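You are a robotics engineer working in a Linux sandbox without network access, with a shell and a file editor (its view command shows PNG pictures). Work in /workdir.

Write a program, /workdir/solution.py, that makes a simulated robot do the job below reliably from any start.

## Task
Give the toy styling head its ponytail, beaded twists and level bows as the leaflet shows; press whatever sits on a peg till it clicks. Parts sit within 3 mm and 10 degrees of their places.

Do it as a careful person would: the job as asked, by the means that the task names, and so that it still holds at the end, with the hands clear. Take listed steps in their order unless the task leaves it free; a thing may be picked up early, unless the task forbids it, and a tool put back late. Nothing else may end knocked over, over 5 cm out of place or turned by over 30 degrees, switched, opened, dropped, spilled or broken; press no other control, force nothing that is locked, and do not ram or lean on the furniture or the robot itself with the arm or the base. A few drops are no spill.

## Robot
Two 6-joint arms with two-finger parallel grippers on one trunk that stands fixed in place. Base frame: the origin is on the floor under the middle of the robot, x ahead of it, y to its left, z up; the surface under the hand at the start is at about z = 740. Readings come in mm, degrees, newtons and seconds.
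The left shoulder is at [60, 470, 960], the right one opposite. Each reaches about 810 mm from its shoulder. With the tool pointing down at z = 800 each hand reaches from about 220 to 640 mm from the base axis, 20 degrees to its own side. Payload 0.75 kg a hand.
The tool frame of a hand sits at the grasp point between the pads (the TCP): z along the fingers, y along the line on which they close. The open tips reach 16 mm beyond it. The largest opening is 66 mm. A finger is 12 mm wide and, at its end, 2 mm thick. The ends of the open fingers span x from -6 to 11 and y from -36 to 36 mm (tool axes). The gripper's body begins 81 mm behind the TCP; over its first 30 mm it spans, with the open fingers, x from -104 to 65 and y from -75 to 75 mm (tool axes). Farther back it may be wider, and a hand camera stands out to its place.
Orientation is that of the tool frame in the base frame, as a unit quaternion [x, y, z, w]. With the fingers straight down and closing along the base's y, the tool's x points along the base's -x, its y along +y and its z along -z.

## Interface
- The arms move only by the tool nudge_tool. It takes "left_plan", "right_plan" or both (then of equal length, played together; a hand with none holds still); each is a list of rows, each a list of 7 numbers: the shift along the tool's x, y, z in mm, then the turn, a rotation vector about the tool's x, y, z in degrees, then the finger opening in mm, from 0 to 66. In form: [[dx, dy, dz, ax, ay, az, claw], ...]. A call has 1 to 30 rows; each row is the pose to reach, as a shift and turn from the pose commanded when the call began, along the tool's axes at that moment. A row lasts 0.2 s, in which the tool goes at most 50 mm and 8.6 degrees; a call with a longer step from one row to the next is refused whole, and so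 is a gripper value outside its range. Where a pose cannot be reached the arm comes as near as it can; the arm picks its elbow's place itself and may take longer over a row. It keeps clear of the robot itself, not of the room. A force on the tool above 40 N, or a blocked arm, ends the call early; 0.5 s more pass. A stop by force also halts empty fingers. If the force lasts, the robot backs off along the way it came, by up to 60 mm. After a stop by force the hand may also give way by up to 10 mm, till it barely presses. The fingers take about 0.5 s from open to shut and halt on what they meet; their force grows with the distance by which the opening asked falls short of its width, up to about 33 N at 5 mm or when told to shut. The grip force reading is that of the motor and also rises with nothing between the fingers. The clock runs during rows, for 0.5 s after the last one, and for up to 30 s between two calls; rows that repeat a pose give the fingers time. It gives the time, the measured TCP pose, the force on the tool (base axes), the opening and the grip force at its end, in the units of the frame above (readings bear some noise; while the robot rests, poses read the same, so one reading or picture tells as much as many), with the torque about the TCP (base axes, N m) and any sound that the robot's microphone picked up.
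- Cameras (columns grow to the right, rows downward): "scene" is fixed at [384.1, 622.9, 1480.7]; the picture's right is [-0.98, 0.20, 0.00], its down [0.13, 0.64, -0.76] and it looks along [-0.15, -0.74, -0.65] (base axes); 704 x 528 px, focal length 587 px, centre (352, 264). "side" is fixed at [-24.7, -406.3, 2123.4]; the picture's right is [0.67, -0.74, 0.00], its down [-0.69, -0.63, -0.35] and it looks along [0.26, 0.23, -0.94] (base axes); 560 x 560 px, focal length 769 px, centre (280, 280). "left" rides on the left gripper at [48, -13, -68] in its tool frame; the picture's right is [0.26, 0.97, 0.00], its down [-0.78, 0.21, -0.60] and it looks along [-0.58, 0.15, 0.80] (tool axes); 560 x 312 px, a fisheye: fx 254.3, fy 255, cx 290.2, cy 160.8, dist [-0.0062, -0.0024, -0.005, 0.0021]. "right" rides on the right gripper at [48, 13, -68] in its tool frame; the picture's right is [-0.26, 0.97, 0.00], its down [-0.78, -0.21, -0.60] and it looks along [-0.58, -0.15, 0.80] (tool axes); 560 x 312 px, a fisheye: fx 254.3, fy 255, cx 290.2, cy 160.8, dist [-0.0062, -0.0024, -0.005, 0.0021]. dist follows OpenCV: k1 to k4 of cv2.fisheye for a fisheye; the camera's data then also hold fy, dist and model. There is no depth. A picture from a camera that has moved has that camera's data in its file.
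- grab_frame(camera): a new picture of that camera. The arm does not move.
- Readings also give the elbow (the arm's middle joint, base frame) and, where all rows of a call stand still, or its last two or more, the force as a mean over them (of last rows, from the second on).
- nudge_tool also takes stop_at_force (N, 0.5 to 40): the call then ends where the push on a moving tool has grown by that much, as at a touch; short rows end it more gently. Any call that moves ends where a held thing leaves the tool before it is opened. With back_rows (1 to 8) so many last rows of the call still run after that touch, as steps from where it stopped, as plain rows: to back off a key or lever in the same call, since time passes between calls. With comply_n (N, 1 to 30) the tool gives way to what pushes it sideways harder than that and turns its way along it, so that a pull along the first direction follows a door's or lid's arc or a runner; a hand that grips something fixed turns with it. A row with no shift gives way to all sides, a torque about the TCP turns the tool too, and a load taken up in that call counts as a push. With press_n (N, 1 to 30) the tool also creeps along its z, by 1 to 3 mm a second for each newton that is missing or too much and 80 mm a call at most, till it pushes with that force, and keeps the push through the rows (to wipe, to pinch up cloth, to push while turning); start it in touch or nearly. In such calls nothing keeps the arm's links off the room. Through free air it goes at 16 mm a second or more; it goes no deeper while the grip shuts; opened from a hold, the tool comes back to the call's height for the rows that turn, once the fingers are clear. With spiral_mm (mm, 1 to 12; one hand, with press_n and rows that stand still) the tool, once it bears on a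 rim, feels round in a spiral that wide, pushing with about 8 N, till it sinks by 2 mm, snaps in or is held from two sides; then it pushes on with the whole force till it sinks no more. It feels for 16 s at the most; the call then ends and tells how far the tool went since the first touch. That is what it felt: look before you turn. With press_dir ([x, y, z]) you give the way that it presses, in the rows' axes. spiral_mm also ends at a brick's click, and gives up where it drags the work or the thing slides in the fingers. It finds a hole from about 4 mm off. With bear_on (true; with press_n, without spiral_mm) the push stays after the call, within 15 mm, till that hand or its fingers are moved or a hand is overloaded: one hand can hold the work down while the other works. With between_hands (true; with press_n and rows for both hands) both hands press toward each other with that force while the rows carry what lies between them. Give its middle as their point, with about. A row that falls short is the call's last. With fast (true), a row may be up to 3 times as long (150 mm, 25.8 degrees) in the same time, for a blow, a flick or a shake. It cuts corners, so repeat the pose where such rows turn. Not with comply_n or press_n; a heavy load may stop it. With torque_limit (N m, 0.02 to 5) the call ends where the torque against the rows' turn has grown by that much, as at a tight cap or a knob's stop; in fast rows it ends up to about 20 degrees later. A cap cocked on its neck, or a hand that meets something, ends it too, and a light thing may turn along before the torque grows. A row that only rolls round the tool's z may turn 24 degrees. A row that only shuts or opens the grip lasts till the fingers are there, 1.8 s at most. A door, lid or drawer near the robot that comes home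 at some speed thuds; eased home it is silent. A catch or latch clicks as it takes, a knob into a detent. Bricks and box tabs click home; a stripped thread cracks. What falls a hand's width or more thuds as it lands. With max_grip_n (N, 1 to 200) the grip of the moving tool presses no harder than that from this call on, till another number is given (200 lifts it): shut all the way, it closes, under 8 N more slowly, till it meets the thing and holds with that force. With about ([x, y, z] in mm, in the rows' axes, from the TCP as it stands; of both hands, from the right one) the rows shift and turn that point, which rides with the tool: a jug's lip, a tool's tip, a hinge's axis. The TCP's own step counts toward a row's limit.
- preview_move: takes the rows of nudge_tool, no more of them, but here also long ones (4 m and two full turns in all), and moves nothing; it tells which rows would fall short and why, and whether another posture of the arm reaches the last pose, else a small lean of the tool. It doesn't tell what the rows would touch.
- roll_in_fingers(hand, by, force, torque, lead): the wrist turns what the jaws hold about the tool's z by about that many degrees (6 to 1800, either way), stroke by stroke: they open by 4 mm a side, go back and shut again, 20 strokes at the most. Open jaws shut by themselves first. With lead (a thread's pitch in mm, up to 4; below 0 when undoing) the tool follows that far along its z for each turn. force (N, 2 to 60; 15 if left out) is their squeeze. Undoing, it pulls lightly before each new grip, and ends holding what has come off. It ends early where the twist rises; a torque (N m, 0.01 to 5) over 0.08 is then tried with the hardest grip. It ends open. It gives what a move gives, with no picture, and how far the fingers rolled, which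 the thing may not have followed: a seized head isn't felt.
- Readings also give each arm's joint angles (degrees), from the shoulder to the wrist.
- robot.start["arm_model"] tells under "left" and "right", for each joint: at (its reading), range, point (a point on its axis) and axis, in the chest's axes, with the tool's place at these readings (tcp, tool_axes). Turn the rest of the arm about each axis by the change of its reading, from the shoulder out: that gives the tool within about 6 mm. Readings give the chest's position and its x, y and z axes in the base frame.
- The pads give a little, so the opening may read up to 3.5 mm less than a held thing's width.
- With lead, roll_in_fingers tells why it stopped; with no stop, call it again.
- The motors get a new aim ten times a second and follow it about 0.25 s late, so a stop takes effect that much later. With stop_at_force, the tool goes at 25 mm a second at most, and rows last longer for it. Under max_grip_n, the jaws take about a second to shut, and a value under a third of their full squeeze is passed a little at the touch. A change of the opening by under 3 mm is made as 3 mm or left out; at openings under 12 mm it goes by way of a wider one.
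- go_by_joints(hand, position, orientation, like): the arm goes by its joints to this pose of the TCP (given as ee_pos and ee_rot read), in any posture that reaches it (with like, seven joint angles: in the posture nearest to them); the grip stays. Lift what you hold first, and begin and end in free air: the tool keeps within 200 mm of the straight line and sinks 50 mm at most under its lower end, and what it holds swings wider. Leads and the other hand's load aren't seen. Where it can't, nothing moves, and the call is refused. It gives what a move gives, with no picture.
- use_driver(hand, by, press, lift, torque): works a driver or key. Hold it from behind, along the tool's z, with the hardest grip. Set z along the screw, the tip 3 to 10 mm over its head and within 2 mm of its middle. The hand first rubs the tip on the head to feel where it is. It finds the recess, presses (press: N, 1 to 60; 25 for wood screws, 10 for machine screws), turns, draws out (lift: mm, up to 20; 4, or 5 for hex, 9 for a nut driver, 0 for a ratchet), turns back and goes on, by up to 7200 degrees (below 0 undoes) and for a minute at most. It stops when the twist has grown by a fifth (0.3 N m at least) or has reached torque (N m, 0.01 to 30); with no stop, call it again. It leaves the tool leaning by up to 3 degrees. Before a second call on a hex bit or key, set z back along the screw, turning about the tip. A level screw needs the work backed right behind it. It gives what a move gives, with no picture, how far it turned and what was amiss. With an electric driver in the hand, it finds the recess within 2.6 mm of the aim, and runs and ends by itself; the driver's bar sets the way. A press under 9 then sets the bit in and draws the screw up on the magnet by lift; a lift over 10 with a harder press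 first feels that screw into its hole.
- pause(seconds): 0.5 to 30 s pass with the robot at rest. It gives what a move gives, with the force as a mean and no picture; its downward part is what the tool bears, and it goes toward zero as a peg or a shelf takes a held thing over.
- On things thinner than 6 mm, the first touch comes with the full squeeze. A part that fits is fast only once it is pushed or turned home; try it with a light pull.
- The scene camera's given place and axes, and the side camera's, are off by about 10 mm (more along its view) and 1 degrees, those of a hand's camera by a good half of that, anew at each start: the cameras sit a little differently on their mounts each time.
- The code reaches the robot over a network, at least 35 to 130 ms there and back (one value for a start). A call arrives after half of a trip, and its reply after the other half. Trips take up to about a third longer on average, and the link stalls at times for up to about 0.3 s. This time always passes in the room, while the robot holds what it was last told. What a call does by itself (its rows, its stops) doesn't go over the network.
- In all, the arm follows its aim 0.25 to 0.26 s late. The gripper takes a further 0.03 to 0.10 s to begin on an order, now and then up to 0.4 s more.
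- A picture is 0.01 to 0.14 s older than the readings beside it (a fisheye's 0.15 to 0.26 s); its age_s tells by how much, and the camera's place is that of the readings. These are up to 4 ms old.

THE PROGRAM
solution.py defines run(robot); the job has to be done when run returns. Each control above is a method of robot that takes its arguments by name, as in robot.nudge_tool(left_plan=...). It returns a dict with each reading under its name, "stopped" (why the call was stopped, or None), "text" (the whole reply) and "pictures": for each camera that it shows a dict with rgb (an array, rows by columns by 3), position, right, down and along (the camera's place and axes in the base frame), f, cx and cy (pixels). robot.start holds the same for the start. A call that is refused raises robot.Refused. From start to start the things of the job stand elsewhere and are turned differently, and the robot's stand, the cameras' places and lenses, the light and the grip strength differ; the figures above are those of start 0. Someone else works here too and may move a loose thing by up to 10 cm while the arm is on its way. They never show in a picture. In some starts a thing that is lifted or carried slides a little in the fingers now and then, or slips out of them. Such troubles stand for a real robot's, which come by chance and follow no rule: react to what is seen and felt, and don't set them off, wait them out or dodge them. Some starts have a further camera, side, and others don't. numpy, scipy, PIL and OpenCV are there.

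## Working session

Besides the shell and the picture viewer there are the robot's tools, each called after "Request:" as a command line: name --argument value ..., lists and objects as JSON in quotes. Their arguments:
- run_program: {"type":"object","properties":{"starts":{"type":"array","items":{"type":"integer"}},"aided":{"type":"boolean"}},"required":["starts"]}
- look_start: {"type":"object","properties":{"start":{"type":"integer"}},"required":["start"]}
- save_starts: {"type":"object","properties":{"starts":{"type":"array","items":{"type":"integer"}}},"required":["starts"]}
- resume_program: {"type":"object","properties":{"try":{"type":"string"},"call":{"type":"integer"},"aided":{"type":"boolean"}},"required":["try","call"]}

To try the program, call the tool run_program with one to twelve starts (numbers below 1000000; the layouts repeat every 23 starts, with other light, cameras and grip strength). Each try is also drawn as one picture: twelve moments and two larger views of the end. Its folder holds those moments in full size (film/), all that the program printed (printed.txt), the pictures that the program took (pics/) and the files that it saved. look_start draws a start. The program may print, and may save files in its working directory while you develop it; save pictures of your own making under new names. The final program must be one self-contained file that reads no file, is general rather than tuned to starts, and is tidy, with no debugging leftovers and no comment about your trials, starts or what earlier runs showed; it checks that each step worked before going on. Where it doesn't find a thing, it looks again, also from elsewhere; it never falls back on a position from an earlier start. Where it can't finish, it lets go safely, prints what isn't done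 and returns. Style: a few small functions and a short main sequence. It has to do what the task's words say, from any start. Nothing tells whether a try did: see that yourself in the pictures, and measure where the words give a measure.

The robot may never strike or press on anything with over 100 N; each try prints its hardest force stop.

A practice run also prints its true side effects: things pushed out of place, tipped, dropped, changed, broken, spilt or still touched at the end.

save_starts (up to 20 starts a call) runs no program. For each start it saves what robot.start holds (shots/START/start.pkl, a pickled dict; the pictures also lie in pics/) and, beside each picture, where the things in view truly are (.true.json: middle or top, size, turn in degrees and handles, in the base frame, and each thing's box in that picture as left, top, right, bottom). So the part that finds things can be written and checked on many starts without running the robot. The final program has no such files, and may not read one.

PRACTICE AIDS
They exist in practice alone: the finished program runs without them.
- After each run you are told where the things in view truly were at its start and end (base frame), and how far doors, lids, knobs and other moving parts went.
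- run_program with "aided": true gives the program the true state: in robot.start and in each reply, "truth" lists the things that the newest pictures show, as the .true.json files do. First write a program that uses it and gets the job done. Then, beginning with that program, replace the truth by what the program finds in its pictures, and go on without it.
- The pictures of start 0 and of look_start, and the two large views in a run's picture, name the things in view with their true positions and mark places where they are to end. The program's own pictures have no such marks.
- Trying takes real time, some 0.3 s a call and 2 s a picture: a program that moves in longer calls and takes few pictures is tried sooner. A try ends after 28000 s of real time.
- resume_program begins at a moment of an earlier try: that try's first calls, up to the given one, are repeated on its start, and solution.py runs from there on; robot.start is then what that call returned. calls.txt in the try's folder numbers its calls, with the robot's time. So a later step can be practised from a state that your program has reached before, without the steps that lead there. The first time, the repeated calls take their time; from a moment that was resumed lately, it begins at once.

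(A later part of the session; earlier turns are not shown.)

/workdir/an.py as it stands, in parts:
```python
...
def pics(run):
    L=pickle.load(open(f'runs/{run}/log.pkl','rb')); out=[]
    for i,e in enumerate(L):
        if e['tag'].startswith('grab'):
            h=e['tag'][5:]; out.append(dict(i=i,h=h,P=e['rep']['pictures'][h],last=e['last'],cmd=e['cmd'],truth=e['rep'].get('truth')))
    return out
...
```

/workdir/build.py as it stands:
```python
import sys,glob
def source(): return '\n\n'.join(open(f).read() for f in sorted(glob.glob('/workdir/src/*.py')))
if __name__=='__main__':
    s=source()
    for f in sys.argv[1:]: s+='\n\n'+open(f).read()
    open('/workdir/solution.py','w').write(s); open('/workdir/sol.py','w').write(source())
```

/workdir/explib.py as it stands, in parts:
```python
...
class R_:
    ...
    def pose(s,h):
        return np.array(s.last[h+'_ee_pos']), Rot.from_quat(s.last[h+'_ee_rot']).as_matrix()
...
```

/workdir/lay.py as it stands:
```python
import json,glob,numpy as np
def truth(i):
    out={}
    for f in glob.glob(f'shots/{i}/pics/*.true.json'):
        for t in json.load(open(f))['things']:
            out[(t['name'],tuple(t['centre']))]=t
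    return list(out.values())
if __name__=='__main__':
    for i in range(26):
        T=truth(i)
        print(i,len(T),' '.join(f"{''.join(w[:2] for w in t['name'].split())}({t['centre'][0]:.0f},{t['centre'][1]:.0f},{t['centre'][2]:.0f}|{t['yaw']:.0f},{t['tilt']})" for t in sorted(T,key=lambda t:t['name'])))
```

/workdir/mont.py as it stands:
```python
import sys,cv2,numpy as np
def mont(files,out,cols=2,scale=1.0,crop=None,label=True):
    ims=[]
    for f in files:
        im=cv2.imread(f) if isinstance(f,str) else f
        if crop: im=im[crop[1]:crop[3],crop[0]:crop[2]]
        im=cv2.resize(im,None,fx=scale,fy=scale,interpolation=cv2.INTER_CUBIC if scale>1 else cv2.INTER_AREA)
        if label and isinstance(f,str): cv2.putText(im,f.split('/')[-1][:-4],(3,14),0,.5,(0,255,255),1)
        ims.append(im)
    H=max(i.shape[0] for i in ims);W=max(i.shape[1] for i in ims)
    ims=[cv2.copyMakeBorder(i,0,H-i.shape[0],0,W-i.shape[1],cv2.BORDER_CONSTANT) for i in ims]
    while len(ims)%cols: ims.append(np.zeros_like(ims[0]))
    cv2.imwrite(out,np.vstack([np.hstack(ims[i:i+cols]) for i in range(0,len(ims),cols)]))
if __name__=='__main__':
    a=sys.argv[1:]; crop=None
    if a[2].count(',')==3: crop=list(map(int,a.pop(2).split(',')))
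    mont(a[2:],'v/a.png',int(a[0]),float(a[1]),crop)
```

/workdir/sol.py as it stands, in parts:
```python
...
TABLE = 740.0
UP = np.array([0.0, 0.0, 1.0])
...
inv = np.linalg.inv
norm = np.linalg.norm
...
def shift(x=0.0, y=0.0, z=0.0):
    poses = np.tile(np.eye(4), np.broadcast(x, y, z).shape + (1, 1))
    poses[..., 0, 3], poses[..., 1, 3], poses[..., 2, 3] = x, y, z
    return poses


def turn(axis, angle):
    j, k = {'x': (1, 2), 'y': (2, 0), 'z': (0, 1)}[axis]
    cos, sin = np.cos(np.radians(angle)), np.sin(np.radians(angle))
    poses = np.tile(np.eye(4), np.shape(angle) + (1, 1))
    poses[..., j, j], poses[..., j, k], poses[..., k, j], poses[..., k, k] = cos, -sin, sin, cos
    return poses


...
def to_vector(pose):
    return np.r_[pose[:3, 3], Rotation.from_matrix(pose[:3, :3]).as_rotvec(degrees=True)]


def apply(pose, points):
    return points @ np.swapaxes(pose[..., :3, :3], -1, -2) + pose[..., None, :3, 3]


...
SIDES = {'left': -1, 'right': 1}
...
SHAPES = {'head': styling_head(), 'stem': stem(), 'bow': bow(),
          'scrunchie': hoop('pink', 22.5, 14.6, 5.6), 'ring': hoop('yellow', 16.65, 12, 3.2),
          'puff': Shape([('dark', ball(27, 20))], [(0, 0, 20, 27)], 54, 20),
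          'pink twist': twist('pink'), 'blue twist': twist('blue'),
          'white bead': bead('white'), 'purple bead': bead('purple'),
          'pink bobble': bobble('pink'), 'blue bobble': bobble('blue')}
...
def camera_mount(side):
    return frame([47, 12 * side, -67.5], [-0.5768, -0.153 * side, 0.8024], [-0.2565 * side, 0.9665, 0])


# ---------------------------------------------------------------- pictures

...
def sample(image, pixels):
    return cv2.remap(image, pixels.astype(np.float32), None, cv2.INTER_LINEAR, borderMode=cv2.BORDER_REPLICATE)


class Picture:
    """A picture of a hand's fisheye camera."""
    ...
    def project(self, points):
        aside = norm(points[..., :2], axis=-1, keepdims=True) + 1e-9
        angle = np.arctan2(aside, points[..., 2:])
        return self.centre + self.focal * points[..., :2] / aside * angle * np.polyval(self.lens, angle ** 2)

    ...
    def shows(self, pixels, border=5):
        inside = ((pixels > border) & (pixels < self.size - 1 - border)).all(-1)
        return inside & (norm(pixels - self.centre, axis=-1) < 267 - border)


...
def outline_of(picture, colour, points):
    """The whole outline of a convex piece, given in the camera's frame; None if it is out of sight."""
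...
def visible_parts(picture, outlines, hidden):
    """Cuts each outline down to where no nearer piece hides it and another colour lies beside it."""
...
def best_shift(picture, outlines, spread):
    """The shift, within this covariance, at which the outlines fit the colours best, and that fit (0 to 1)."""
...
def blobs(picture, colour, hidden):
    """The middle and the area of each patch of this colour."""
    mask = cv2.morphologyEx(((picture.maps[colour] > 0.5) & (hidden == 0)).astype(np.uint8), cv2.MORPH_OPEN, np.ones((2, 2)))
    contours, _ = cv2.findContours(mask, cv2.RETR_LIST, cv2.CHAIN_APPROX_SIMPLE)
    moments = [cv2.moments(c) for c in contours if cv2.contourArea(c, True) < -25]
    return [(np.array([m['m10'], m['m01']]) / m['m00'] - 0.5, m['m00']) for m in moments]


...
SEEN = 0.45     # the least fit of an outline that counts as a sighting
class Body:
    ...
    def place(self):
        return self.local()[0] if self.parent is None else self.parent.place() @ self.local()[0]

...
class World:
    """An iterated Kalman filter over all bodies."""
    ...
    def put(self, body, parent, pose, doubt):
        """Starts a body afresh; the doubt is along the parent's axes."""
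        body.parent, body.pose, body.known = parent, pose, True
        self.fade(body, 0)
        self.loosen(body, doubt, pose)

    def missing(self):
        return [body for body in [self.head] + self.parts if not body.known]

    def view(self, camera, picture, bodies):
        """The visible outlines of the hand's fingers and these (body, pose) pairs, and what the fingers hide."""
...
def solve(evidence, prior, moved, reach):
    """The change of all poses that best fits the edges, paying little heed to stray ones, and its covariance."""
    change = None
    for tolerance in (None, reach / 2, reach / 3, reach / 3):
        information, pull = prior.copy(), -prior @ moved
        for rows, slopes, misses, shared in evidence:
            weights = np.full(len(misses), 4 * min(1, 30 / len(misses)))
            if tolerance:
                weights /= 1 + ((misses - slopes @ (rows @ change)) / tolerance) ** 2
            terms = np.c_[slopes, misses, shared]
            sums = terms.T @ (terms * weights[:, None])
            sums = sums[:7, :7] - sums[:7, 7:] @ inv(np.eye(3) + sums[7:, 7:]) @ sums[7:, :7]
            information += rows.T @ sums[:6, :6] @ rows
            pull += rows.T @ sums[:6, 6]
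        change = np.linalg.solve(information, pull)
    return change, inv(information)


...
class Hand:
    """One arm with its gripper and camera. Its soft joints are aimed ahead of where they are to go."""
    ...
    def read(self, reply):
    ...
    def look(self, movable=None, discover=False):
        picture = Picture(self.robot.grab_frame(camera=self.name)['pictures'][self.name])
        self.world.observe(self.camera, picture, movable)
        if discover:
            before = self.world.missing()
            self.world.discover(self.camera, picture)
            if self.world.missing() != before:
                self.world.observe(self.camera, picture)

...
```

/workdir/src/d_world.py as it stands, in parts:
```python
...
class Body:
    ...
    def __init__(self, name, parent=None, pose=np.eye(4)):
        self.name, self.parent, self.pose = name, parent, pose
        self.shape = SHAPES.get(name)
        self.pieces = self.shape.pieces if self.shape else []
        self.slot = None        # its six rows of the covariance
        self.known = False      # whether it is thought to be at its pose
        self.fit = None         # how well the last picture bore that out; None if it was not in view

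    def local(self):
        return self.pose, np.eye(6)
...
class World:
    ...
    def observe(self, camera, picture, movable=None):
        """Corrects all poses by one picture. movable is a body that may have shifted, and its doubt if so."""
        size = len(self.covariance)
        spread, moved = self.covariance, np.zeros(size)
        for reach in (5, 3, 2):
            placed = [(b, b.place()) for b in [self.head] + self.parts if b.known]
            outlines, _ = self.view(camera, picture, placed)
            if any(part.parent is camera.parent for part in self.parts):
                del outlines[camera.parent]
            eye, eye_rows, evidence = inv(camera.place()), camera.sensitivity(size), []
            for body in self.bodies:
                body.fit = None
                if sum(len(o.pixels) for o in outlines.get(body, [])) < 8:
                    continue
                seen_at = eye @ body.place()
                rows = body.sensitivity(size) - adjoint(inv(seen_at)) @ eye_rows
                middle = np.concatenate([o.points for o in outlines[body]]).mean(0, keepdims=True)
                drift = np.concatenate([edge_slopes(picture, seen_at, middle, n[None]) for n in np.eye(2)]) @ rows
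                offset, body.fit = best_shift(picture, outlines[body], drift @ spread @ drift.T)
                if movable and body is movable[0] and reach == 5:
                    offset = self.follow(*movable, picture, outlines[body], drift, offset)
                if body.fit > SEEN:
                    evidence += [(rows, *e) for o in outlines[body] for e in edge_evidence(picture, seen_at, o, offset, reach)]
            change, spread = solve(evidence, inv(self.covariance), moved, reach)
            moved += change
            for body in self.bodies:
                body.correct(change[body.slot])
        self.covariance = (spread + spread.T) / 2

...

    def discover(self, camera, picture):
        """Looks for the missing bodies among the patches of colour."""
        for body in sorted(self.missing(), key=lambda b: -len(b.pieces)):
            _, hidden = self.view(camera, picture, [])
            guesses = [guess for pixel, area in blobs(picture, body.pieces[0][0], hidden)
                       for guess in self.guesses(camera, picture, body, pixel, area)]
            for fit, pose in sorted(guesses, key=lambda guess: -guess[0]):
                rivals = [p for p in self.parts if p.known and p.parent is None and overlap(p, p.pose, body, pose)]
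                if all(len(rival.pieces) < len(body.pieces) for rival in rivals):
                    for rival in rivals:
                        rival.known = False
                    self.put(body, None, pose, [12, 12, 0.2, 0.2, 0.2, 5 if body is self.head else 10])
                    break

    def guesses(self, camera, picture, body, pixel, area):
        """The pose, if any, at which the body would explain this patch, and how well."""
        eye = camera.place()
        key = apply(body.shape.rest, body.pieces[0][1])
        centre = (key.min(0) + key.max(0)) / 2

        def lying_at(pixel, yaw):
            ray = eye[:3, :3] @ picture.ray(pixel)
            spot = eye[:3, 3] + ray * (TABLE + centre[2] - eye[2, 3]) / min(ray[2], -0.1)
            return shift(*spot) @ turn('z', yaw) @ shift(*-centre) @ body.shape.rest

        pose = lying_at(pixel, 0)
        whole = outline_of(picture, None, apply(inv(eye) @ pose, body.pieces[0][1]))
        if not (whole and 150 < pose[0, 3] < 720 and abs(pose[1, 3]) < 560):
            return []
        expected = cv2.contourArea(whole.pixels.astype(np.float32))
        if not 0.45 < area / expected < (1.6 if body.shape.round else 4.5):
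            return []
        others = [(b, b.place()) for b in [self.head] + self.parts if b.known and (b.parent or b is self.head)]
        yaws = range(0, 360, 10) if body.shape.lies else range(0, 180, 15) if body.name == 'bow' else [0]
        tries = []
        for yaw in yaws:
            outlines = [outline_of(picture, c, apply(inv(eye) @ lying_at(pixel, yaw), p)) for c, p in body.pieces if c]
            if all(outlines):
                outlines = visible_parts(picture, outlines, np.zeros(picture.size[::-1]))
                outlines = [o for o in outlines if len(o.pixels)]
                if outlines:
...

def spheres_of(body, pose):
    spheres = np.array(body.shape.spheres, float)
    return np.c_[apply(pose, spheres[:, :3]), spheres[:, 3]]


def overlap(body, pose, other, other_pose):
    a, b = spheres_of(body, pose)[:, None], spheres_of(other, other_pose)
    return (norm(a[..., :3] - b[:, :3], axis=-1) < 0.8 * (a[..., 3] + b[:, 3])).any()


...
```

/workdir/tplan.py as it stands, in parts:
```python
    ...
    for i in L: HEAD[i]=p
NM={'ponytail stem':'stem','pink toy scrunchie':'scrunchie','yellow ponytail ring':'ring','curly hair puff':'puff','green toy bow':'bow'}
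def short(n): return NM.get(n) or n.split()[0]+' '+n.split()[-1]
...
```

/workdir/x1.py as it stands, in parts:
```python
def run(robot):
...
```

```bash
cd /workdir; sed -i 's/np.full(len(misses), 4 \* min(1, 30 \/ len(misses)))/np.full(len(misses), min(4.0, 120 \/ len(misses)))/' src/d_world.py
cat > tools.py <<'E'
import os; os.environ['OMP_NUM_THREADS']='1'; os.environ['OPENBLAS_NUM_THREADS']='1'
import build,sys,time,pickle,glob; exec(compile(build.source(),'sol.py','exec')); open('/workdir/sol.py','w').write(build.source())
from lay import truth
from mont import mont
np.set_printoptions(suppress=True,linewidth=200,precision=2)
HEAD={0:(378,-100),3:(478,100),4:(428,0),9:(428,-100),10:(478,50),12:(478,-50),18:(478,-150)}
for L,p in (((1,2,11,14,19,22),(428,-150)),((5,13),(478,-100)),((6,15),(378,-100)),((7,8,17,20),(428,-50)),((16,21),(428,50))):
    for i in L: HEAD[i]=p
NM={'ponytail stem':'stem','pink toy scrunchie':'scrunchie','yellow ponytail ring':'ring','curly hair puff':'puff','green toy bow':'bow'}
def short(n): return NM.get(n) or n.split()[0]+' '+n.split()[-1]
def tpose(t):
    n=short(t['name']); sh=SHAPES[n]; x,y,_=t['centre']
    if sh.lies: return shift(x,y,TABLE)@turn('z',t['yaw']-(90 if n=='stem' else 0))@shift(20-t['size'][2]/2)@sh.rest
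    return shift(x,y,TABLE)@turn('z',t['yaw']+90)
def tparts(i): return [(short(t['name']),tpose(t)) for t in truth(i%23) if short(t['name']) in SHAPES]
def make(i):
    w=World(); w.put(w.head,None,shift(*HEAD[i%23],TABLE),np.ones(6))
    for n,T in tparts(i):
        w.put(next(p for p in w.missing() if p.name==n),None,T,np.ones(6))
    return w
def errors(w,i):
    T=tparts(i); out=[]
    for p in w.parts:
        if not p.known: out.append(p.name+':?'); continue
        if p.parent: continue
        d=min((t for n,t in T if n==p.name),key=lambda t:norm(t[:3,3]-p.pose[:3,3]))
        e=p.pose[:3,3]-d[:3,3]; s=f'{p.name[:2]+p.name.split()[-1][:2]}:{e[0]:.0f},{e[1]:.0f}'
        if p.shape.lies or not p.shape.round: a=to_vector(p.pose@inv(d))[5]; s+=f'/{(a+90)%180-90 if not p.shape.round else a:.0f}'
        out.append(s)
    return ' '.join(out)
def overlay(world,camera,picture,rgb,sc=2,text=''):
    im=cv2.resize((255*(rgb[...,::-1]/255.)**.75).astype(np.uint8),None,fx=sc,fy=sc,interpolation=cv2.INTER_CUBIC)
    outs,_=world.view(camera,picture,[(b,b.place()) for b in [world.head]+world.parts if b.known])
    for b,O in outs.items():
        col=(0,255,255) if b.fit and b.fit>SEEN else (0,0,255)
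        for o in O:
            for u in np.round(((o.pixels+.5)*sc-.5)*16).astype(int): cv2.circle(im,tuple(map(int,u)),12,col,-1,cv2.LINE_AA,4)
        if O and b.fit is not None: cv2.putText(im,f'{b.fit*10:.0f}',tuple(map(int,O[0].pixels.max(0)*sc)),0,.4,(255,0,0),1)
    cv2.putText(im,text,(3,14),0,.5,(0,255,255),1)
    return im
class End(BaseException): pass
class Replay:
    class Refused(Exception): pass
    def __init__(s,run,last=10**9):
        s.dir=glob.glob(f'/workdir/runs/{run:03d}_*')[0]; s.no=int(s.dir.split('start')[1].split('_')[0]); s.log=pickle.load(open(s.dir+'/log.pkl','rb')); s.start=s.log[0][2]; s.n=0; s.last=last
    def __getattr__(s,name):
        def call(**kw):
            s.n+=1
            if s.n>=len(s.log) or s.n>s.last or s.log[s.n][0]!=name: print('replay ends at',s.n,name); raise End
            rep=s.log[s.n][2]
            if name=='grab_frame':
                c=kw['camera']; s.rgb=cv2.imread(f'{s.dir}/pics/{s.n:03d}_{c}.png')[...,::-1].copy(); rep=dict(rep,pictures={c:dict(rep['pictures'][c],rgb=s.rgb)})
            return rep
        return call
E
cat > t1.py <<'E'
from tools import *
import an
V=an.pics(sys.argv[1])
class Rb:
    start=V[0]['last']
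    def grab_frame(s,camera): return {'pictures':{camera:v['P']}}
w=World(); H={n:Hand(Rb(),w,n) for n in SIDES}; ims=[]
for v in V[:int(sys.argv[2])]:
    h=H[v['h']]; h.read(v['last']); t0=time.time(); h.look(discover=True)
    print(v['i'],v['h'][0],f'{time.time()-t0:.1f}s',w.head.pose[:2,3],errors(w,0)); ims.append(overlay(w,h.camera,Picture(v['P']),v['P']['rgb']))
for h in H.values(): print(h.joints.offsets,to_vector(inv(camera_mount(h.side))@h.camera.pose))
mont(ims[:6],'v/a.png',2,.8)
E
python3 t1.py 005_start0 10; ls runs/007_start1/pics; cat runs/007_start1/calls.txt
```

```text
3 r 1.2s [ 383.53 -107.53] stem:? scsc:4,-5 riri:9,-8 pupu:4,-7 pitw:12,-5/-2 blue twist:? whbe:1,-6 whbe:10,-1 pube:10,-4 purple bead:? pibo:12,-8 blbo:8,-6 bow:? bow:?
7 r 0.8s [ 385.7  -106.36] stst:7,-7/-0 scsc:6,-5 riri:9,-7 pupu:5,-6 pitw:12,-4/-1 bltw:-12,-11/175 whbe:3,-6 whbe:11,-1 pube:11,-4 pube:8,-3 pibo:12,-7 blbo:9,-5 bobo:11,-8/-1 bobo:3,-6/-2
11 r 0.1s [ 386.5  -105.27] stst:8,-6/-0 scsc:7,-4 riri:10,-6 pupu:6,-5 pitw:13,-3/-1 bltw:-12,-10/175 whbe:4,-5 whbe:11,0 pube:11,-3 pube:9,-2 pibo:12,-6 blbo:9,-4 bobo:11,-7/-1 bobo:4,-5/-2
15 r 0.2s [ 387.7  -104.62] stst:9,-5/-0 scsc:8,-4 riri:11,-4 pupu:8,-5 pitw:13,-3/-1 bltw:-10,-9/175 whbe:6,-4 whbe:12,1 pube:12,-3 pube:10,-2 pibo:13,-5 blbo:11,-4 bobo:12,-6/-1 bobo:6,-4/-1
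19 r 0.2s [ 388.14 -104.07] stst:10,-4/-0 scsc:9,-3 riri:12,-4 pupu:8,-4 pitw:14,-2/-1 bltw:-9,-8/175 whbe:6,-3 whbe:13,2 pube:13,-2 pube:10,-1 pibo:14,-4 blbo:11,-3 bobo:13,-5/-0 bobo:6,-3/-2
23 r 0.1s [ 388.37 -104.08] stst:10,-4/-0 scsc:9,-3 riri:12,-4 pupu:9,-4 pitw:14,-2/-1 bltw:-9,-8/175 whbe:7,-3 whbe:13,2 pube:13,-2 pube:11,-1 pibo:14,-4 blbo:11,-3 bobo:13,-5/-0 bobo:7,-3/-1
27 r 0.2s [ 388.04 -103.93] stst:10,-4/-0 scsc:9,-3 riri:12,-3 pupu:8,-4 pitw:13,-1/-1 bltw:-10,-8/179 whbe:6,-3 whbe:12,3 pube:12,-2 pube:10,-1 pibo:13,-3 blbo:11,-3 bobo:13,-4/-0 bobo:6,-3/-1
31 r 0.1s [ 388.19 -103.69] stst:10,-4/-1 scsc:9,-2 riri:12,-3 pupu:8,-3 pitw:14,-1/-1 bltw:-10,-8/179 whbe:6,-2 whbe:12,3 pube:13,-2 pube:11,-0 pibo:14,-3 blbo:11,-3 bobo:13,-4/-0 bobo:6,-3/-1
35 r 0.1s [ 388.03 -103.96] stst:10,-4/-1 scsc:9,-3 riri:12,-4 pupu:8,-4 pitw:14,-1/-1 bltw:-10,-8/179 whbe:6,-2 whbe:12,3 pube:13,-2 pube:11,-1 pibo:14,-3 blbo:11,-3 bobo:13,-5/-0 bobo:6,-3/-1
39 r 0.1s [ 387.9  -104.01] stst:9,-5/-1 scsc:9,-3 riri:12,-4 pupu:8,-4 pitw:14,-1/-1 bltw:-10,-8/179 whbe:6,-2 whbe:12,3 pube:13,-2 pube:11,-1 pibo:14,-3 blbo:11,-3 bobo:13,-5/-1 bobo:6,-3/-1
[0. 0. 0. 0. 0. 0.] [-0.  0. -0.  0.  0.  0.]
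[-1.02  0.08 -0.44  0.82 -0.94 -0.93] [ 1.72 -2.17 -4.47  0.28 -0.14 -0.15]
000_left.json
000_left.png
000_right.json
000_right.png
000_scene.json
000_scene.png
000_side.json
000_side.png
005_left.json
005_left.png
1 1.9 s go_by_joints
2 3.5 s go_by_joints
3 6.7 s nudge_tool
4 6.8 s grab_frame
```

View /workdir/v/a.png

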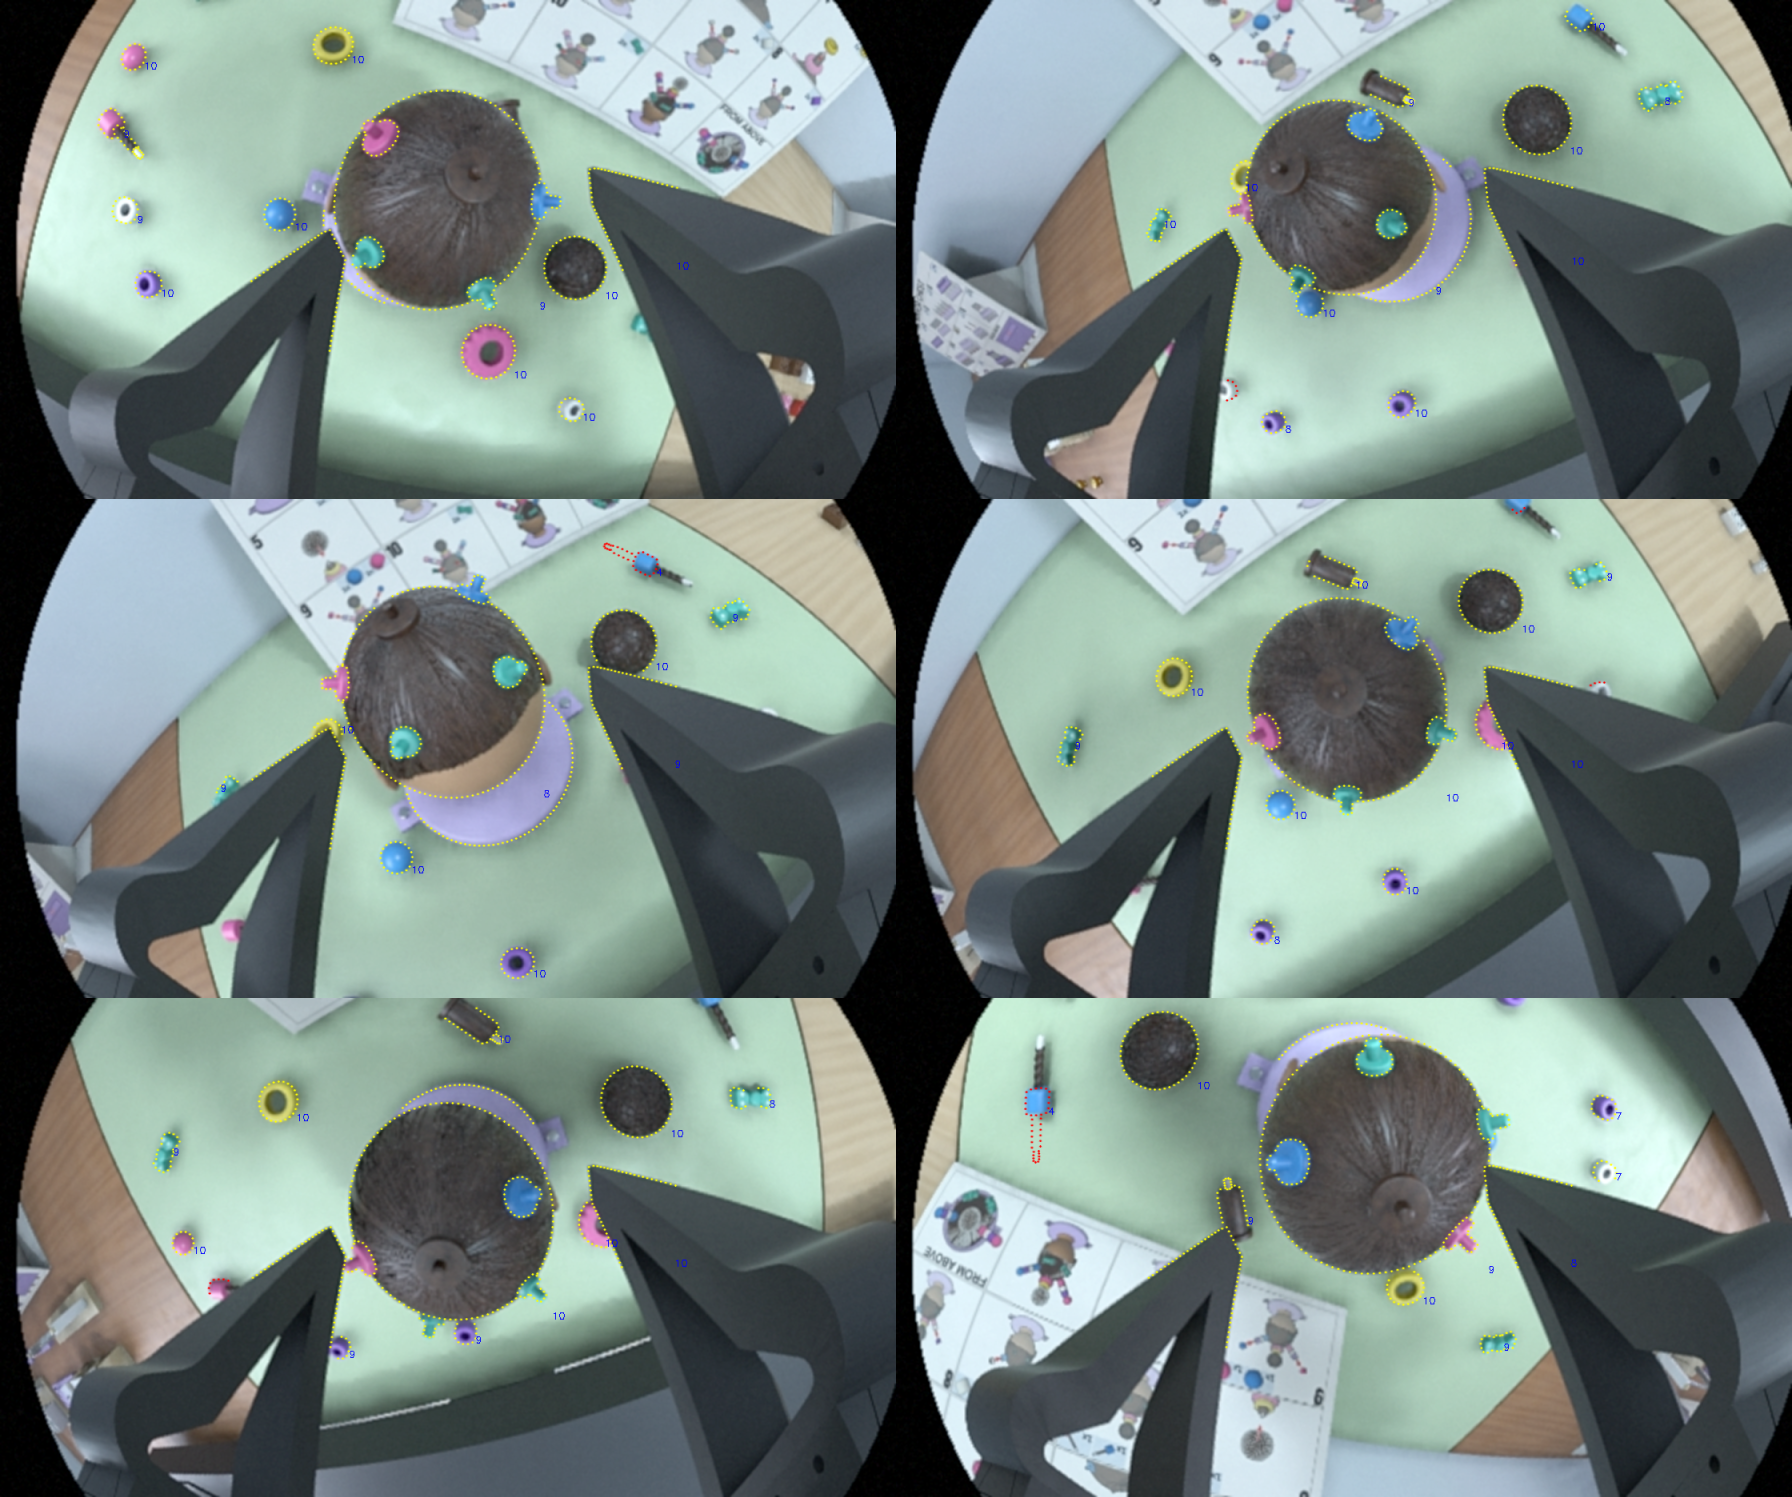

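```bash
cd /workdir; sed -i 's/{s.n:03d}_{c}.png/{s.n+1:03d}_{c}.png/' tools.py
python3 - <<'E'
s=open('src/d_world.py').read()
a=s.index('    def discover(self'); b=s.index('def spheres_of')
s=s[:a]+'''    def discover(self, camera, picture):
        """Gives up loose parts that are not where they were, and looks for all that is missing."""
        for part in self.parts:
            if part.parent is None and part.fit is not None and part.fit < SEEN and part.in_view > 0.8:
                part.known = False
        _, hidden = self.view(camera, picture, [])
        for body in sorted(self.missing(), key=lambda b: -len(b.pieces)):
            guesses = [guess_pose(picture, camera.place(), hidden, body, pixel, area)
                       for pixel, area in blobs(picture, body.pieces[0][0], hidden)]
            for _, pose in sorted(filter(None, guesses), key=lambda guess: -guess[0]):
                rivals = [p for p in self.parts if p.known and p.parent is None and overlap(p, p.pose, body, pose)]
                if all(len(rival.pieces) < len(body.pieces) for rival in rivals) and self.on_mat(camera, picture, body, pose):
                    for rival in rivals:
                        rival.known = False
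                    self.put(body, None, pose, [12, 12, 0.2, 0.2, 0.2, 5 if body is self.head else 10])
                    break

    def on_mat(self, camera, picture, body, pose):
        """Whether a body at this pose would stand clear of the head, with the mat round it."""
        fixed = [(b, b.place()) for b in [self.head] + self.parts if b.known and (b.parent or b is self.head)]
        alone, among = (self.view(camera, picture, others + [(body, pose)])[0].get(body, []) for others in ([], fixed))
        if count(among) <= 0.7 * count(alone):
            return False
        around = np.concatenate([o.pixels + (o.probe + 2) * o.normals for o in among])
        return sample(picture.maps['mat'], around[None]).mean() > (0.3 if body is self.head else 0.6)


def count(outlines):
    return sum(len(o.pixels) for o in outlines)


def guess_pose(picture, eye, hidden, body, pixel, area):
    """How well the body, at rest on the table, can explain a patch of its colour, and at what pose; or None."""
    key = apply(body.shape.rest, body.pieces[0][1])
    centre = (key.min(0) + key.max(0)) / 2

    def resting(pixel, yaw):
        ray = eye[:3, :3] @ picture.ray(pixel)
        spot = eye[:3, 3] + ray * (TABLE + centre[2] - eye[2, 3]) / min(ray[2], -0.1)
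        return shift(*spot) @ turn('z', yaw) @ shift(*-centre) @ body.shape.rest

    pose = resting(pixel, 0)
    whole = outline_of(picture, None, apply(inv(eye) @ pose, body.pieces[0][1]))
    if not (whole and 150 < pose[0, 3] < 720 and abs(pose[1, 3]) < 560):
        return None
    expected = cv2.contourArea(whole.pixels.astype(np.float32))
    if not 0.45 < area / expected < (4.5 if body.name == 'bow' else 1.7):
        return None
    best = 0, 0, 0, 0
    for yaw in range(0, 360, 10) if body.shape.lies else range(0, 180, 15) if body.name == 'bow' else [0]:
        outlines = [outline_of(picture, c, apply(inv(eye) @ resting(pixel, yaw), p)) for c, p in body.pieces if c]
        if all(outlines):
            clear = share_in_view(picture, outlines, hidden)
            outlines = [o for o in visible_parts(picture, outlines, hidden) if len(o.pixels)]
            if outlines:
                offset, fit = best_shift(picture, outlines, np.eye(2) * expected / 150)
                best = max(best, (fit * clear, clear, yaw, offset), key=lambda guess: guess[0])
    fit, clear, yaw, offset = best
    return (fit, resting(pixel + offset, yaw)) if fit > 0.55 and clear > 0.75 + 0.15 * body.shape.lies else None


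def share_in_view(picture, outlines, hidden):
    pixels = np.concatenate([o.pixels for o in outlines])
    return (picture.shows(pixels) & (sample(hidden, pixels[None])[0] == 0)).mean()


'''+s[b:]
s=s.replace('''        self.fit = None         # how well the last picture bore that out; None if it was not in view
''','''        self.fit = None         # how well the last picture bore that out; None if it was not in view
        self.in_view = 0.0      # how much of its outline that picture could show
''')
s=s.replace('''                if sum(len(o.pixels) for o in outlines.get(body, [])) < 8:
                    continue
                seen_at = eye @ body.place()
''','''                if count(outlines.get(body, [])) < 8:
                    continue
                seen_at = eye @ body.place()
                whole = outline_of(picture, None, apply(seen_at, np.concatenate([points for _, points in body.pieces])))
                body.in_view = count(outlines[body]) / len(whole.pixels) if whole else 0
''')
open('src/d_world.py','w').write(s)
E
python3 t1.py 005_start0 4 && python3 build.py x1.py dev.py
```

```text
3 r 1.2s [ 383.53 -107.53] stem:? scsc:4,-5 riri:9,-8 pupu:4,-7 pitw:12,-5/-2 blue twist:? whbe:1,-6 whbe:10,-1 pube:10,-4 purple bead:? pibo:12,-8 blbo:8,-6 bow:? bow:?
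7 r 0.8s [ 385.83 -106.48] stst:7,-7/-0 scsc:6,-5 riri:9,-7 pupu:6,-7 pitw:12,-5/-1 bltw:4,-7/-1 whbe:3,-6 whbe:11,-1 pube:11,-4 pube:8,-3 pibo:12,-7 blbo:9,-6 bobo:11,-8/-1 bobo:3,-6/-2
11 r 0.2s [ 386.63 -105.34] stst:8,-6/-0 scsc:7,-4 riri:10,-6 pupu:6,-5 pitw:13,-3/-1 bltw:5,-6/-1 whbe:4,-5 whbe:11,0 pube:11,-3 pube:9,-2 pibo:12,-6 blbo:10,-4 bobo:12,-7/-1 bobo:4,-5/-2
15 r 0.2s [ 387.84 -104.68] stst:9,-5/-0 scsc:8,-4 riri:11,-5 pupu:8,-5 pitw:13,-3/-1 bltw:7,-5/-1 whbe:6,-4 whbe:12,1 pube:12,-3 pube:10,-2 pibo:13,-5 blbo:11,-4 bobo:12,-6/-1 bobo:6,-4/-1
[0. 0. 0. 0. 0. 0.] [-0.  0. -0.  0.  0.  0.]
[-0.97 -0.02 -0.36  0.88 -0.88 -1.03] [ 1.65 -2.13 -4.37  0.34 -0.1  -0.16]
```

Request:
run_program --starts '[1]'

```text
start 1: the program crashed; ended at 142 s after 79 calls; force stops 0; side effects: none; picture: runs/008_start1/film.png
truly, at the start (base frame, mm): pink toy scrunchie middle [327.0, -355.0, 747.0], turned 97.0 degrees; yellow ponytail ring middle [316.0, -191.0, 746.0], turned -83.0 degrees; white hair bead middle [462.0, -364.0, 748.0], turned -8.0 degrees; purple hair bead middle [299.0, 107.0, 748.0], turned -12.0 degrees; white hair bead middle [255.0, -59.0, 748.0], turned -142.0 degrees; purple hair bead middle [350.0, -245.0, 748.0], turned -167.0 degrees; ponytail stem middle [381.0, 28.0, 751.0], turned -150.0 degrees; curly hair puff middle [479.0, -291.0, 763.0], turned -54.0 degrees; pink banded hair twist middle [601.0, 115.0, 750.0], turned -148.0 degrees; pink ball bobble middle [511.0, -50.0, 751.0], turned -136.0 degrees; blue banded hair twist middle [521.0, -451.0, 750.0], turned 12.0 degrees; blue ball bobble middle [256.0, -383.0, 751.0], turned -114.0 degrees; green toy bow middle [440.0, 45.0, 748.0], turned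 -95.0 degrees; green toy bow middle [505.0, -204.0, 748.0], turned -14.0 degrees
truly, at the end (base frame, mm): pink toy scrunchie middle [327.0, -355.0, 747.0], turned 97.0 degrees; yellow ponytail ring middle [316.0, -191.0, 746.0], turned -83.0 degrees; white hair bead middle [462.0, -364.0, 748.0], turned -8.0 degrees; purple hair bead middle [299.0, 107.0, 748.0], turned -12.0 degrees; white hair bead middle [255.0, -59.0, 748.0], turned -142.0 degrees; purple hair bead middle [350.0, -245.0, 748.0], turned -167.0 degrees; ponytail stem middle [381.0, 28.0, 751.0], turned -150.0 degrees; curly hair puff middle [479.0, -291.0, 763.0], turned -54.0 degrees; pink banded hair twist middle [601.0, 115.0, 750.0], turned -148.0 degrees; pink ball bobble middle [511.0, -50.0, 751.0], turned -136.0 degrees; blue banded hair twist middle [521.0, -451.0, 750.0], turned 12.0 degrees; blue ball bobble middle [256.0, -383.0, 751.0], turned -114.0 degrees; green toy bow middle [440.0, 45.0, 748.0], turned -95.0 degrees; green toy bow middle [505.0, -204.0, 748.0], turned -14.0 degrees; floral chest drawer middle [398.0, 447.0, 780.0], turned -87.0 degrees; gold drawer knob middle [303.0, 467.0, 749.0], turned -90.0 degrees
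0.51  0.23  0.04 -0.02  0.16] dq [-0.31  0.11  0.55  0.16 -0.56  0.01] e [-0.07 -0.01  0.09 -0.01 -0.03  0.08] [-1  1  1  1 -1 -1]
r -30 [ 0.69  0.26 -1.47 -0.09  0.09  0.38] dq [ 0.02 -0.07 -0.28 -0.1   0.27  0.46] e [-0.03 -0.24  0.01  0.06  0.19  0.4 ] [ 1  1 -1 -1  1  1]
r -8 [-0.34 -0.2  -0.37 -0.11 -0.23  0.02] dq [ 1.58  3.42  0.1   0.88 -3.96 -1.06] e [ 0.05 -0.15  0.15 -0.26 -0.24  0.26] [ 1  1 -1  1 -1 -1]
r -5 [-0.4   0.83  0.17 -0.08 -0.18 -0.14] dq [ 0.29  0.65 -0.29  0.11 -0.39 -0.14] e [ 0.06  0.07 -0.13 -0.26 -0.14  0.13] [ 1  1 -1  1 -1 -1]
r -3 [ 0.1  -1.07  0.31  0.03  0.04  0.21] dq [ 0.07  0.2   0.32  0.54 -0.26 -0.2 ] e [ 0.   -0.05  0.22  0.15 -0.1   0.03] [ 1  1  1  1 -1 -1]
r -3 [-0.2   0.49  0.51  0.01  0.   -0.34] dq [ 0.    0.19 -0.36 -0.16  0.1  -0.38] e [ 0.    0.15 -0.14 -0.    0.   -0.34] [ 1  1 -1 -1  1 -1]
r -3 [ 0.24 -0.81  0.78  0.39  0.24 -0.37] dq [-0.05  0.07 -0.02  0.06  0.43 -0.13] e [-0.05  0.22 -0.15  0.06  0.43 -0.48] [ 1 -1  1 -1  1  1]
r -3 [ 0.09 -0.84 -0.79  0.18  0.08  0.26] dq [-0.04 -0.35  0.21 -0.09 -0.13  0.71] e [-0.09 -0.13  0.06 -0.03  0.3   0.24] [ 1 -1  1 -1 -1  1]
r 0 [1.03 0.45 0.58 0.06 0.11 0.34] dq [ 0.44  0.72 -0.25  0.2  -0.7   0.1 ] e [ 0.16  0.12 -0.15 -0.02  0.06  0.49] [ 1  1 -1  1 -1 -1]
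r 3 [ 1.18  1.16 -0.6  -0.42 -0.01 -0.11] dq [ 0.2   0.16  0.21  0.4  -0.88 -0.74] e [ 0.17 -0.2   0.1   0.18 -0.37 -0.09] [ 1  1  1  1 -1 -1]
r 6 [ 0.06 -1.    1.13  0.3   0.09  0.17] dq [ 0.04  0.87 -0.19 -0.01  0.07  0.1 ] e [ 0.03  0.2  -0.04 -0.04  0.15  0.17] [ 1  1 -1  1 -1 -1]
[[-0.45  0.03 -0.09  0.07 -0.53 -0.14]
 [ 0.06 -0.04  0.23  0.08  0.35 -0.45]]
calls 79 real 99 cpu 5
Traceback (most recent call last):
  File "solution.py", line 1035, in run
    try: _run(d)
         ~~~~^^^
  File "solution.py", line 1005, in run
    h.travel(h.posture(T@shift(z=-30)))
    ~~~~~~~~^^^^^^^^^^^^^^^^^^^^^^^^^^^
  File "solution.py", line 944, in travel
    _, stops = route(self.side, self.q + offsets, goal + offsets, self.boxes(), obstacles(self.world, held))
               ~~~~~^^^^^^^^^^^^^^^^^^^^^^^^^^^^^^^^^^^^^^^^^^^^^^^^^^^^^^^^^^^^^^^^^^^^^^^^^^^^^^^^^^^^^^^^
  File "solution.py", line 838, in route
    return max(routes, key=lambda r: r[0])
ValueError: max() iterable argument is empty
```

```bash
cd /workdir; head -42 runs/008_start1/printed.txt | cut -c1-190; ls runs/008_start1/pics/*.png | tr '\n' ' '
cat > t2.py <<'E'
from tools import *
r=Replay(8); ims=[]; exec(open('x1.py').read()); HH={}
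_i=Hand.__init__
def init(s,*a): _i(s,*a); HH[s.name]=s
Hand.__init__=init
_l=Hand.look; G=[]
def look(s,**k):
    _l(s,**k)
    if k: print(r.n,s.name,errors(s.world,1))
    else: G.append((r.rgb,inv(s.camera.place())@HH['left'].tool.place(),HH['left'].gap,Picture(dict(r.log[r.n][2]['pictures']['right'],rgb=r.rgb))))
Hand.look=look
try: run(r)
except BaseException as e: print(repr(e))
pickle.dump([g[:3] for g in G],open('grip.pkl','wb'))
for rgb,T,gap,P in G:
    sc=3; im=cv2.resize((255*(rgb[...,::-1]/255.)**.5).astype(np.uint8),None,fx=sc,fy=sc,interpolation=cv2.INTER_CUBIC)
    d=inv(T)[:3,3]; ax=0 if abs(d[1])>abs(d[0]) else 1; print(d)
    def line(a,b,col):
        u=P.project(apply(T,np.linspace(a,b,20))); cv2.polylines(im,[np.round((u+.5)*sc).astype(np.int32)],False,col,1); return tuple(map(int,u[0]*sc))
    e=np.eye(3)[ax]
    for v in range(-120,121,40): cv2.putText(im,'xy'[ax]+str(v),line(e*v+UP*20,e*v-UP*220,(0,255,255)),0,.5,(0,0,255),1)
    for z in range(0,-221,-40): cv2.putText(im,str(z),line(e*120+UP*z,-e*120+UP*z,(0,255,255)),0,.5,(0,0,255),1)
    ims.append(im[:,350:1400])
mont(ims[:4],'v/a.png',2,.9)
E
python3 t2.py | grep -v "^[rl] -\?[0-9]" | grep -v "^left \[\|^right \[" | cut -c1-230
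```

```text
left [41. 20. 68. 31. 87. 60.] ['puff', 'white bead', 'blue bobble', 'bow']
left [ 58.  24.  67. -33.  81. -81.] ['puff', 'white bead', 'blue bobble', 'bow']
left [ 24.  25.  71.  -2. 101. -32.] ['puff', 'white bead', 'blue bobble', 'bow']
left [ 12. -14. 129.  41.  65.  56.] ['puff', 'white bead', 'blue bobble', 'bow']
left [ 50.  -7. 115.  26.  39. 128.] ['puff', 'white bead', 'blue bobble', 'bow']
right [41. 19. 71. 31. 84. 62.] ['puff', 'white bead', 'blue bobble', 'bow']
right [ 56.  24.  66. -30.  86. -78.] ['puff', 'white bead', 'bow']
right [ 21.  24.  71.   4. 103. -30.] []
right [ 10. -14. 130.  47.  65.  58.] []
right [ 48.  -6. 115.  27.  39. 135.] []
[ 434.17 -148.03  740.04] [(array([-1.49, -0.71,  0.45,  1.72,  0.56,  0.44]), array([-5.78, -2.35, -7.99, -0.31,  0.04, -0.15])), (array([ 1.56, -0.42, -0.3 , -2.64, -1.74,  0.77]), array([
L [ 56.51  24.67  49.94  -1.73 104.79  54.34]
L [ 56.15  25.35  49.75  -1.57 105.53 143.95]
L [ 55.84  25.22  50.44  -1.5  104.71 144.01]
L [  56.02   24.43   49.05   -1.88  105.11 -126.1 ]
L [ 56.06  24.48  50.18  -1.59 104.42   9.09]
r -30 [ 1.84  1.14  0.13  0.23  0.13 -0.14] dq [-0.04  0.23 -0.32 -0.1   0.34  0.05] e [ 0.27  0.06 -0.03  0.01  0.24  0.13] [-1  1 -1 -1  1 -1]
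r -8 [ 1.02  0.56  0.21  0.08  0.19 -0.5 ] dq [-0.31 -1.65  6.66  0.14 -5.08 -0.36] e [ 0.1   0.06 -0.02  0.1   0.17 -0.37] [-1 -1  1  1 -1 -1]
r -5 [-1.64 -0.42  0.42 -0.13 -0.19  0.29] dq [-0.24 -0.31  1.03 -0.16 -1.16  0.56] e [-0.16  0.01  0.06 -0.08 -0.3   0.12] [-1 -1  1 -1 -1  1]
r -3 [-0.78 -0.7  -0.35 -0.    0.02  0.16] dq [ 0.02 -0.07  0.33  0.05 -0.02 -0.09] e [-0.13  0.05 -0.15 -0.03  0.11  0.02] [ 1 -1  1  1 -1 -1]
r -3 [-0.47 -0.82 -0.34  0.    0.14  0.15] dq [-0.02 -0.    0.01  0.07  0.08 -0.01] e [-0.15  0.05 -0.15  0.05  0.19  0.01] [ 1 -1  1  1 -1 -1]
r -3 [-0.47 -0.82 -0.34  0.    0.14  0.15] dq [0. 0. 0. 0. 0. 0.] e [-0.15  0.05 -0.15  0.05  0.19  0.01] [ 1 -1  1 -1 -1 -1]
r -3 [ 1.   -0.53  0.76 -0.21 -0.23 -0.09] dq [ 0.18 -0.56  0.98 -0.03 -0.82 -0.05] e [ 0.03 -0.51  0.83  0.01 -0.63 -0.04] [ 1 -1  1 -1 -1 -1]
r 0 [-1.22  0.36 -1.78 -0.   -0.34  0.06] dq [-0.01  0.5  -0.58 -0.24  0.14  0.08] e [ 0.04  0.16 -0.56 -0.23  0.15  0.02] [-1  1 -1 -1 -1  1]
r 3 [-0.55  0.52  0.32  0.13 -0.01 -0.01] dq [-0.02 -0.11  1.15  0.14 -0.71  0.01] e [ 0.04  0.21 -0.21 -0.09  0.08  0.01] [-1 -1  1  1 -1  1]
r 6 [-0.07  0.06  0.27  0.13 -0.01 -0.04] dq [-0.02 -0.29  0.96 -0.   -0.67 -0.01] e [ 0.04  0.07 -0.03 -0.1   0.05 -0.02] [-1 -1  1  1 -1  1]
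r -30 [-0.05 -0.86  0.85 -0.05  0.21  0.09] dq [ 0.16  0.01 -0.04 -0.03 -0.01  0.17] e [-0.15 -0.07  0.3   0.27 -0.18 -0.18] [ 1  1 -1 -1  1  1]
r -8 [-0.42  0.39 -0.57 -0.31 -0.05  0.14] dq [ 0.54  1.44  2.02 -0.07 -3.84  0.11] e [-0.08 -0.13  0.1   0.09 -0.25  0.03] [ 1  1  1 -1 -1  1]
r -5 [-0.13  0.13  0.61  0.24  0.14  0.13] dq [ 0.19  0.57 -0.01 -0.04  0.    0.11] e [-0.03  0.24 -0.23  0.06  0.27  0.07] [ 1  1  1 -1 -1  1]
r -3 [ 0.2  -0.08  0.47  0.12 -0.14 -0.15] dq [ 0.2  -0.04  0.41 -0.26 -0.61 -0.04] e [ 0.12  0.05  0.   -0.22 -0.    0.05] [ 1 -1  1 -1 -1 -1]
r -3 [ 0.19 -0.1   0.57  0.14 -0.13 -0.3 ] dq [-0.    0.02 -0.    0.01  0.01 -0.15] e [ 0.12  0.07 -0.   -0.21  0.   -0.1 ] [-1 -1  1  1 -1 -1]
r -3 [-0.37 -0.19  0.43  0.17 -0.05 -0.03] dq [-0.12  0.04 -0.07  0.09  0.1   0.12] e [-0.    0.11 -0.07 -0.11  0.1   0.01] [-1 -1  1  1 -1  1]
r -3 [ 0.45  0.53 -0.24 -0.24  0.17  0.24] dq [-0.04 -0.17  0.12  0.39 -0.25  0.08] e [-0.04 -0.06  0.05  0.28 -0.15  0.09] [-1 -1  1  1 -1  1]
r 0 [ 2.15  0.79 -0.63  0.04  0.03 -0.26] dq [ 0.43  0.26  0.07 -0.34 -0.18  0.01] e [ 0.33 -0.03 -0.15 -0.08  0.18  0.11] [ 1  1  1 -1 -1 -1]
r 3 [ 1.38  1.28  0.16  0.   -0.07 -0.3 ] dq [ 0.03  0.38  0.21 -0.05 -0.66 -0.07] e [ 0.3   0.12 -0.2  -0.15  0.02  0.06] [-1  1  1  1 -1 -1]
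r 6 [-0.47 -0.51  0.23  0.04 -0.02  0.16] dq [-0.31  0.11  0.55  0.16 -0.56  0.01] e [-0.07 -0.01  0.09 -0.01 -0.03  0.08] [-1  1  1  1 -1 -1]
r -30 [ 0.69  0.26 -1.47 -0.09  0.09  0.38] dq [ 0.02 -0.07 -0.28 -0.1   0.27  0.46] e [-0.03 -0.24  0.01  0.06  0.19  0.4 ] [ 1  1 -1 -1  1  1]
r -8 [-0.34 -0.2  -0.37 -0.11 -0.23  0.02] dq [ 1.58  3.42  0.1   0.88 -3.96 -1.06] e [ 0.05 -0.15  0.15 -0.26 -0.24  0.26] [ 1  1 -1  1 -1 -1]
r -5 [-0.4   0.83  0.17 -0.08 -0.18 -0.14] dq [ 0.29  0.65 -0.29  0.11 -0.39 -0.14] e [ 0.06  0.07 -0.13 -0.26 -0.14  0.13] [ 1  1 -1  1 -1 -1]
r -3 [ 0.1  -1.07  0.31  0.03  0.04  0.21] dq [ 0.07  0.2   0.32  0.54 -0.26 -0.2 ] e [ 0.   -0.05  0.22  0.15 -0.1   0.03] [ 1  1  1  1 -1 -1]
r -3 [-0.2   0.49  0.51  0.01  0.   -0.34] dq [ 0.    0.19 -0.36 -0.16  0.1  -0.38] e [ 0.    0.15 -0.14 -0.    0.   -0.34] [ 1  1 -1 -1  1 -1]
r -3 [ 0.24 -0.81  0.78  0.39  0.24 -0.37] dq [-0.05  0.07 -0.02  0.06  0.43 -0.13] e [-0.05  0.22 -0.15  0.06  0.43 -0.48] [ 1 -1  1 -1  1  1]
runs/008_start1/pics/000_left.png runs/008_start1/pics/000_right.png runs/008_start1/pics/000_scene.png runs/008_start1/pics/000_side.png runs/008_start1/pics/005_left.png runs/008_start1/pics/009_left.png runs/008_start1/pics/012_left.png runs/008_start1/pics/014_left.png runs/008_start1/pics/017_left.png runs/008_start1/pics/021_right.png runs/008_start1/pics/025_right.png runs/008_start1/pics/028_right.png runs/008_start1/pics/031_right.png runs/008_start1/pics/033_right.png runs/008_start1/pics/040_right.png runs/008_start1/pics/044_right.png runs/008_start1/pics/047_right.png runs/008_start1/pics/053_right.png runs/008_start1/pics/057_right.png 4 left stst:1,7/-1 scsc:-0,5 riri:-1,6 puff:? pitw:6,10/1 bltw:7,17/-88 whbe:-3,4 white bead:? pube:-1,9 pube:-0,6 pibo:2,7 blue bobble:?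 bobo:1,7/1 bow:?
TypeError("'NoneType' object is not subscriptable")[ WARN:0@1.536] global loadsave.cpp:275 findDecoder imread_('/workdir/runs/008_start1/pics/008_left.png'): can't open/read file: check file path/integrity
Traceback (most recent call last):
  File "/workdir/t2.py", line 24, in <module>
    mont(ims[:4],'v/a.png',2,.9)
    ~~~~^^^^^^^^^^^^^^^^^^^^^^^^
  File "/workdir/mont.py", line 10, in mont
    H=max(i.shape[0] for i in ims);W=max(i.shape[1] for i in ims)
ValueError: max() iterable argument is empty
```

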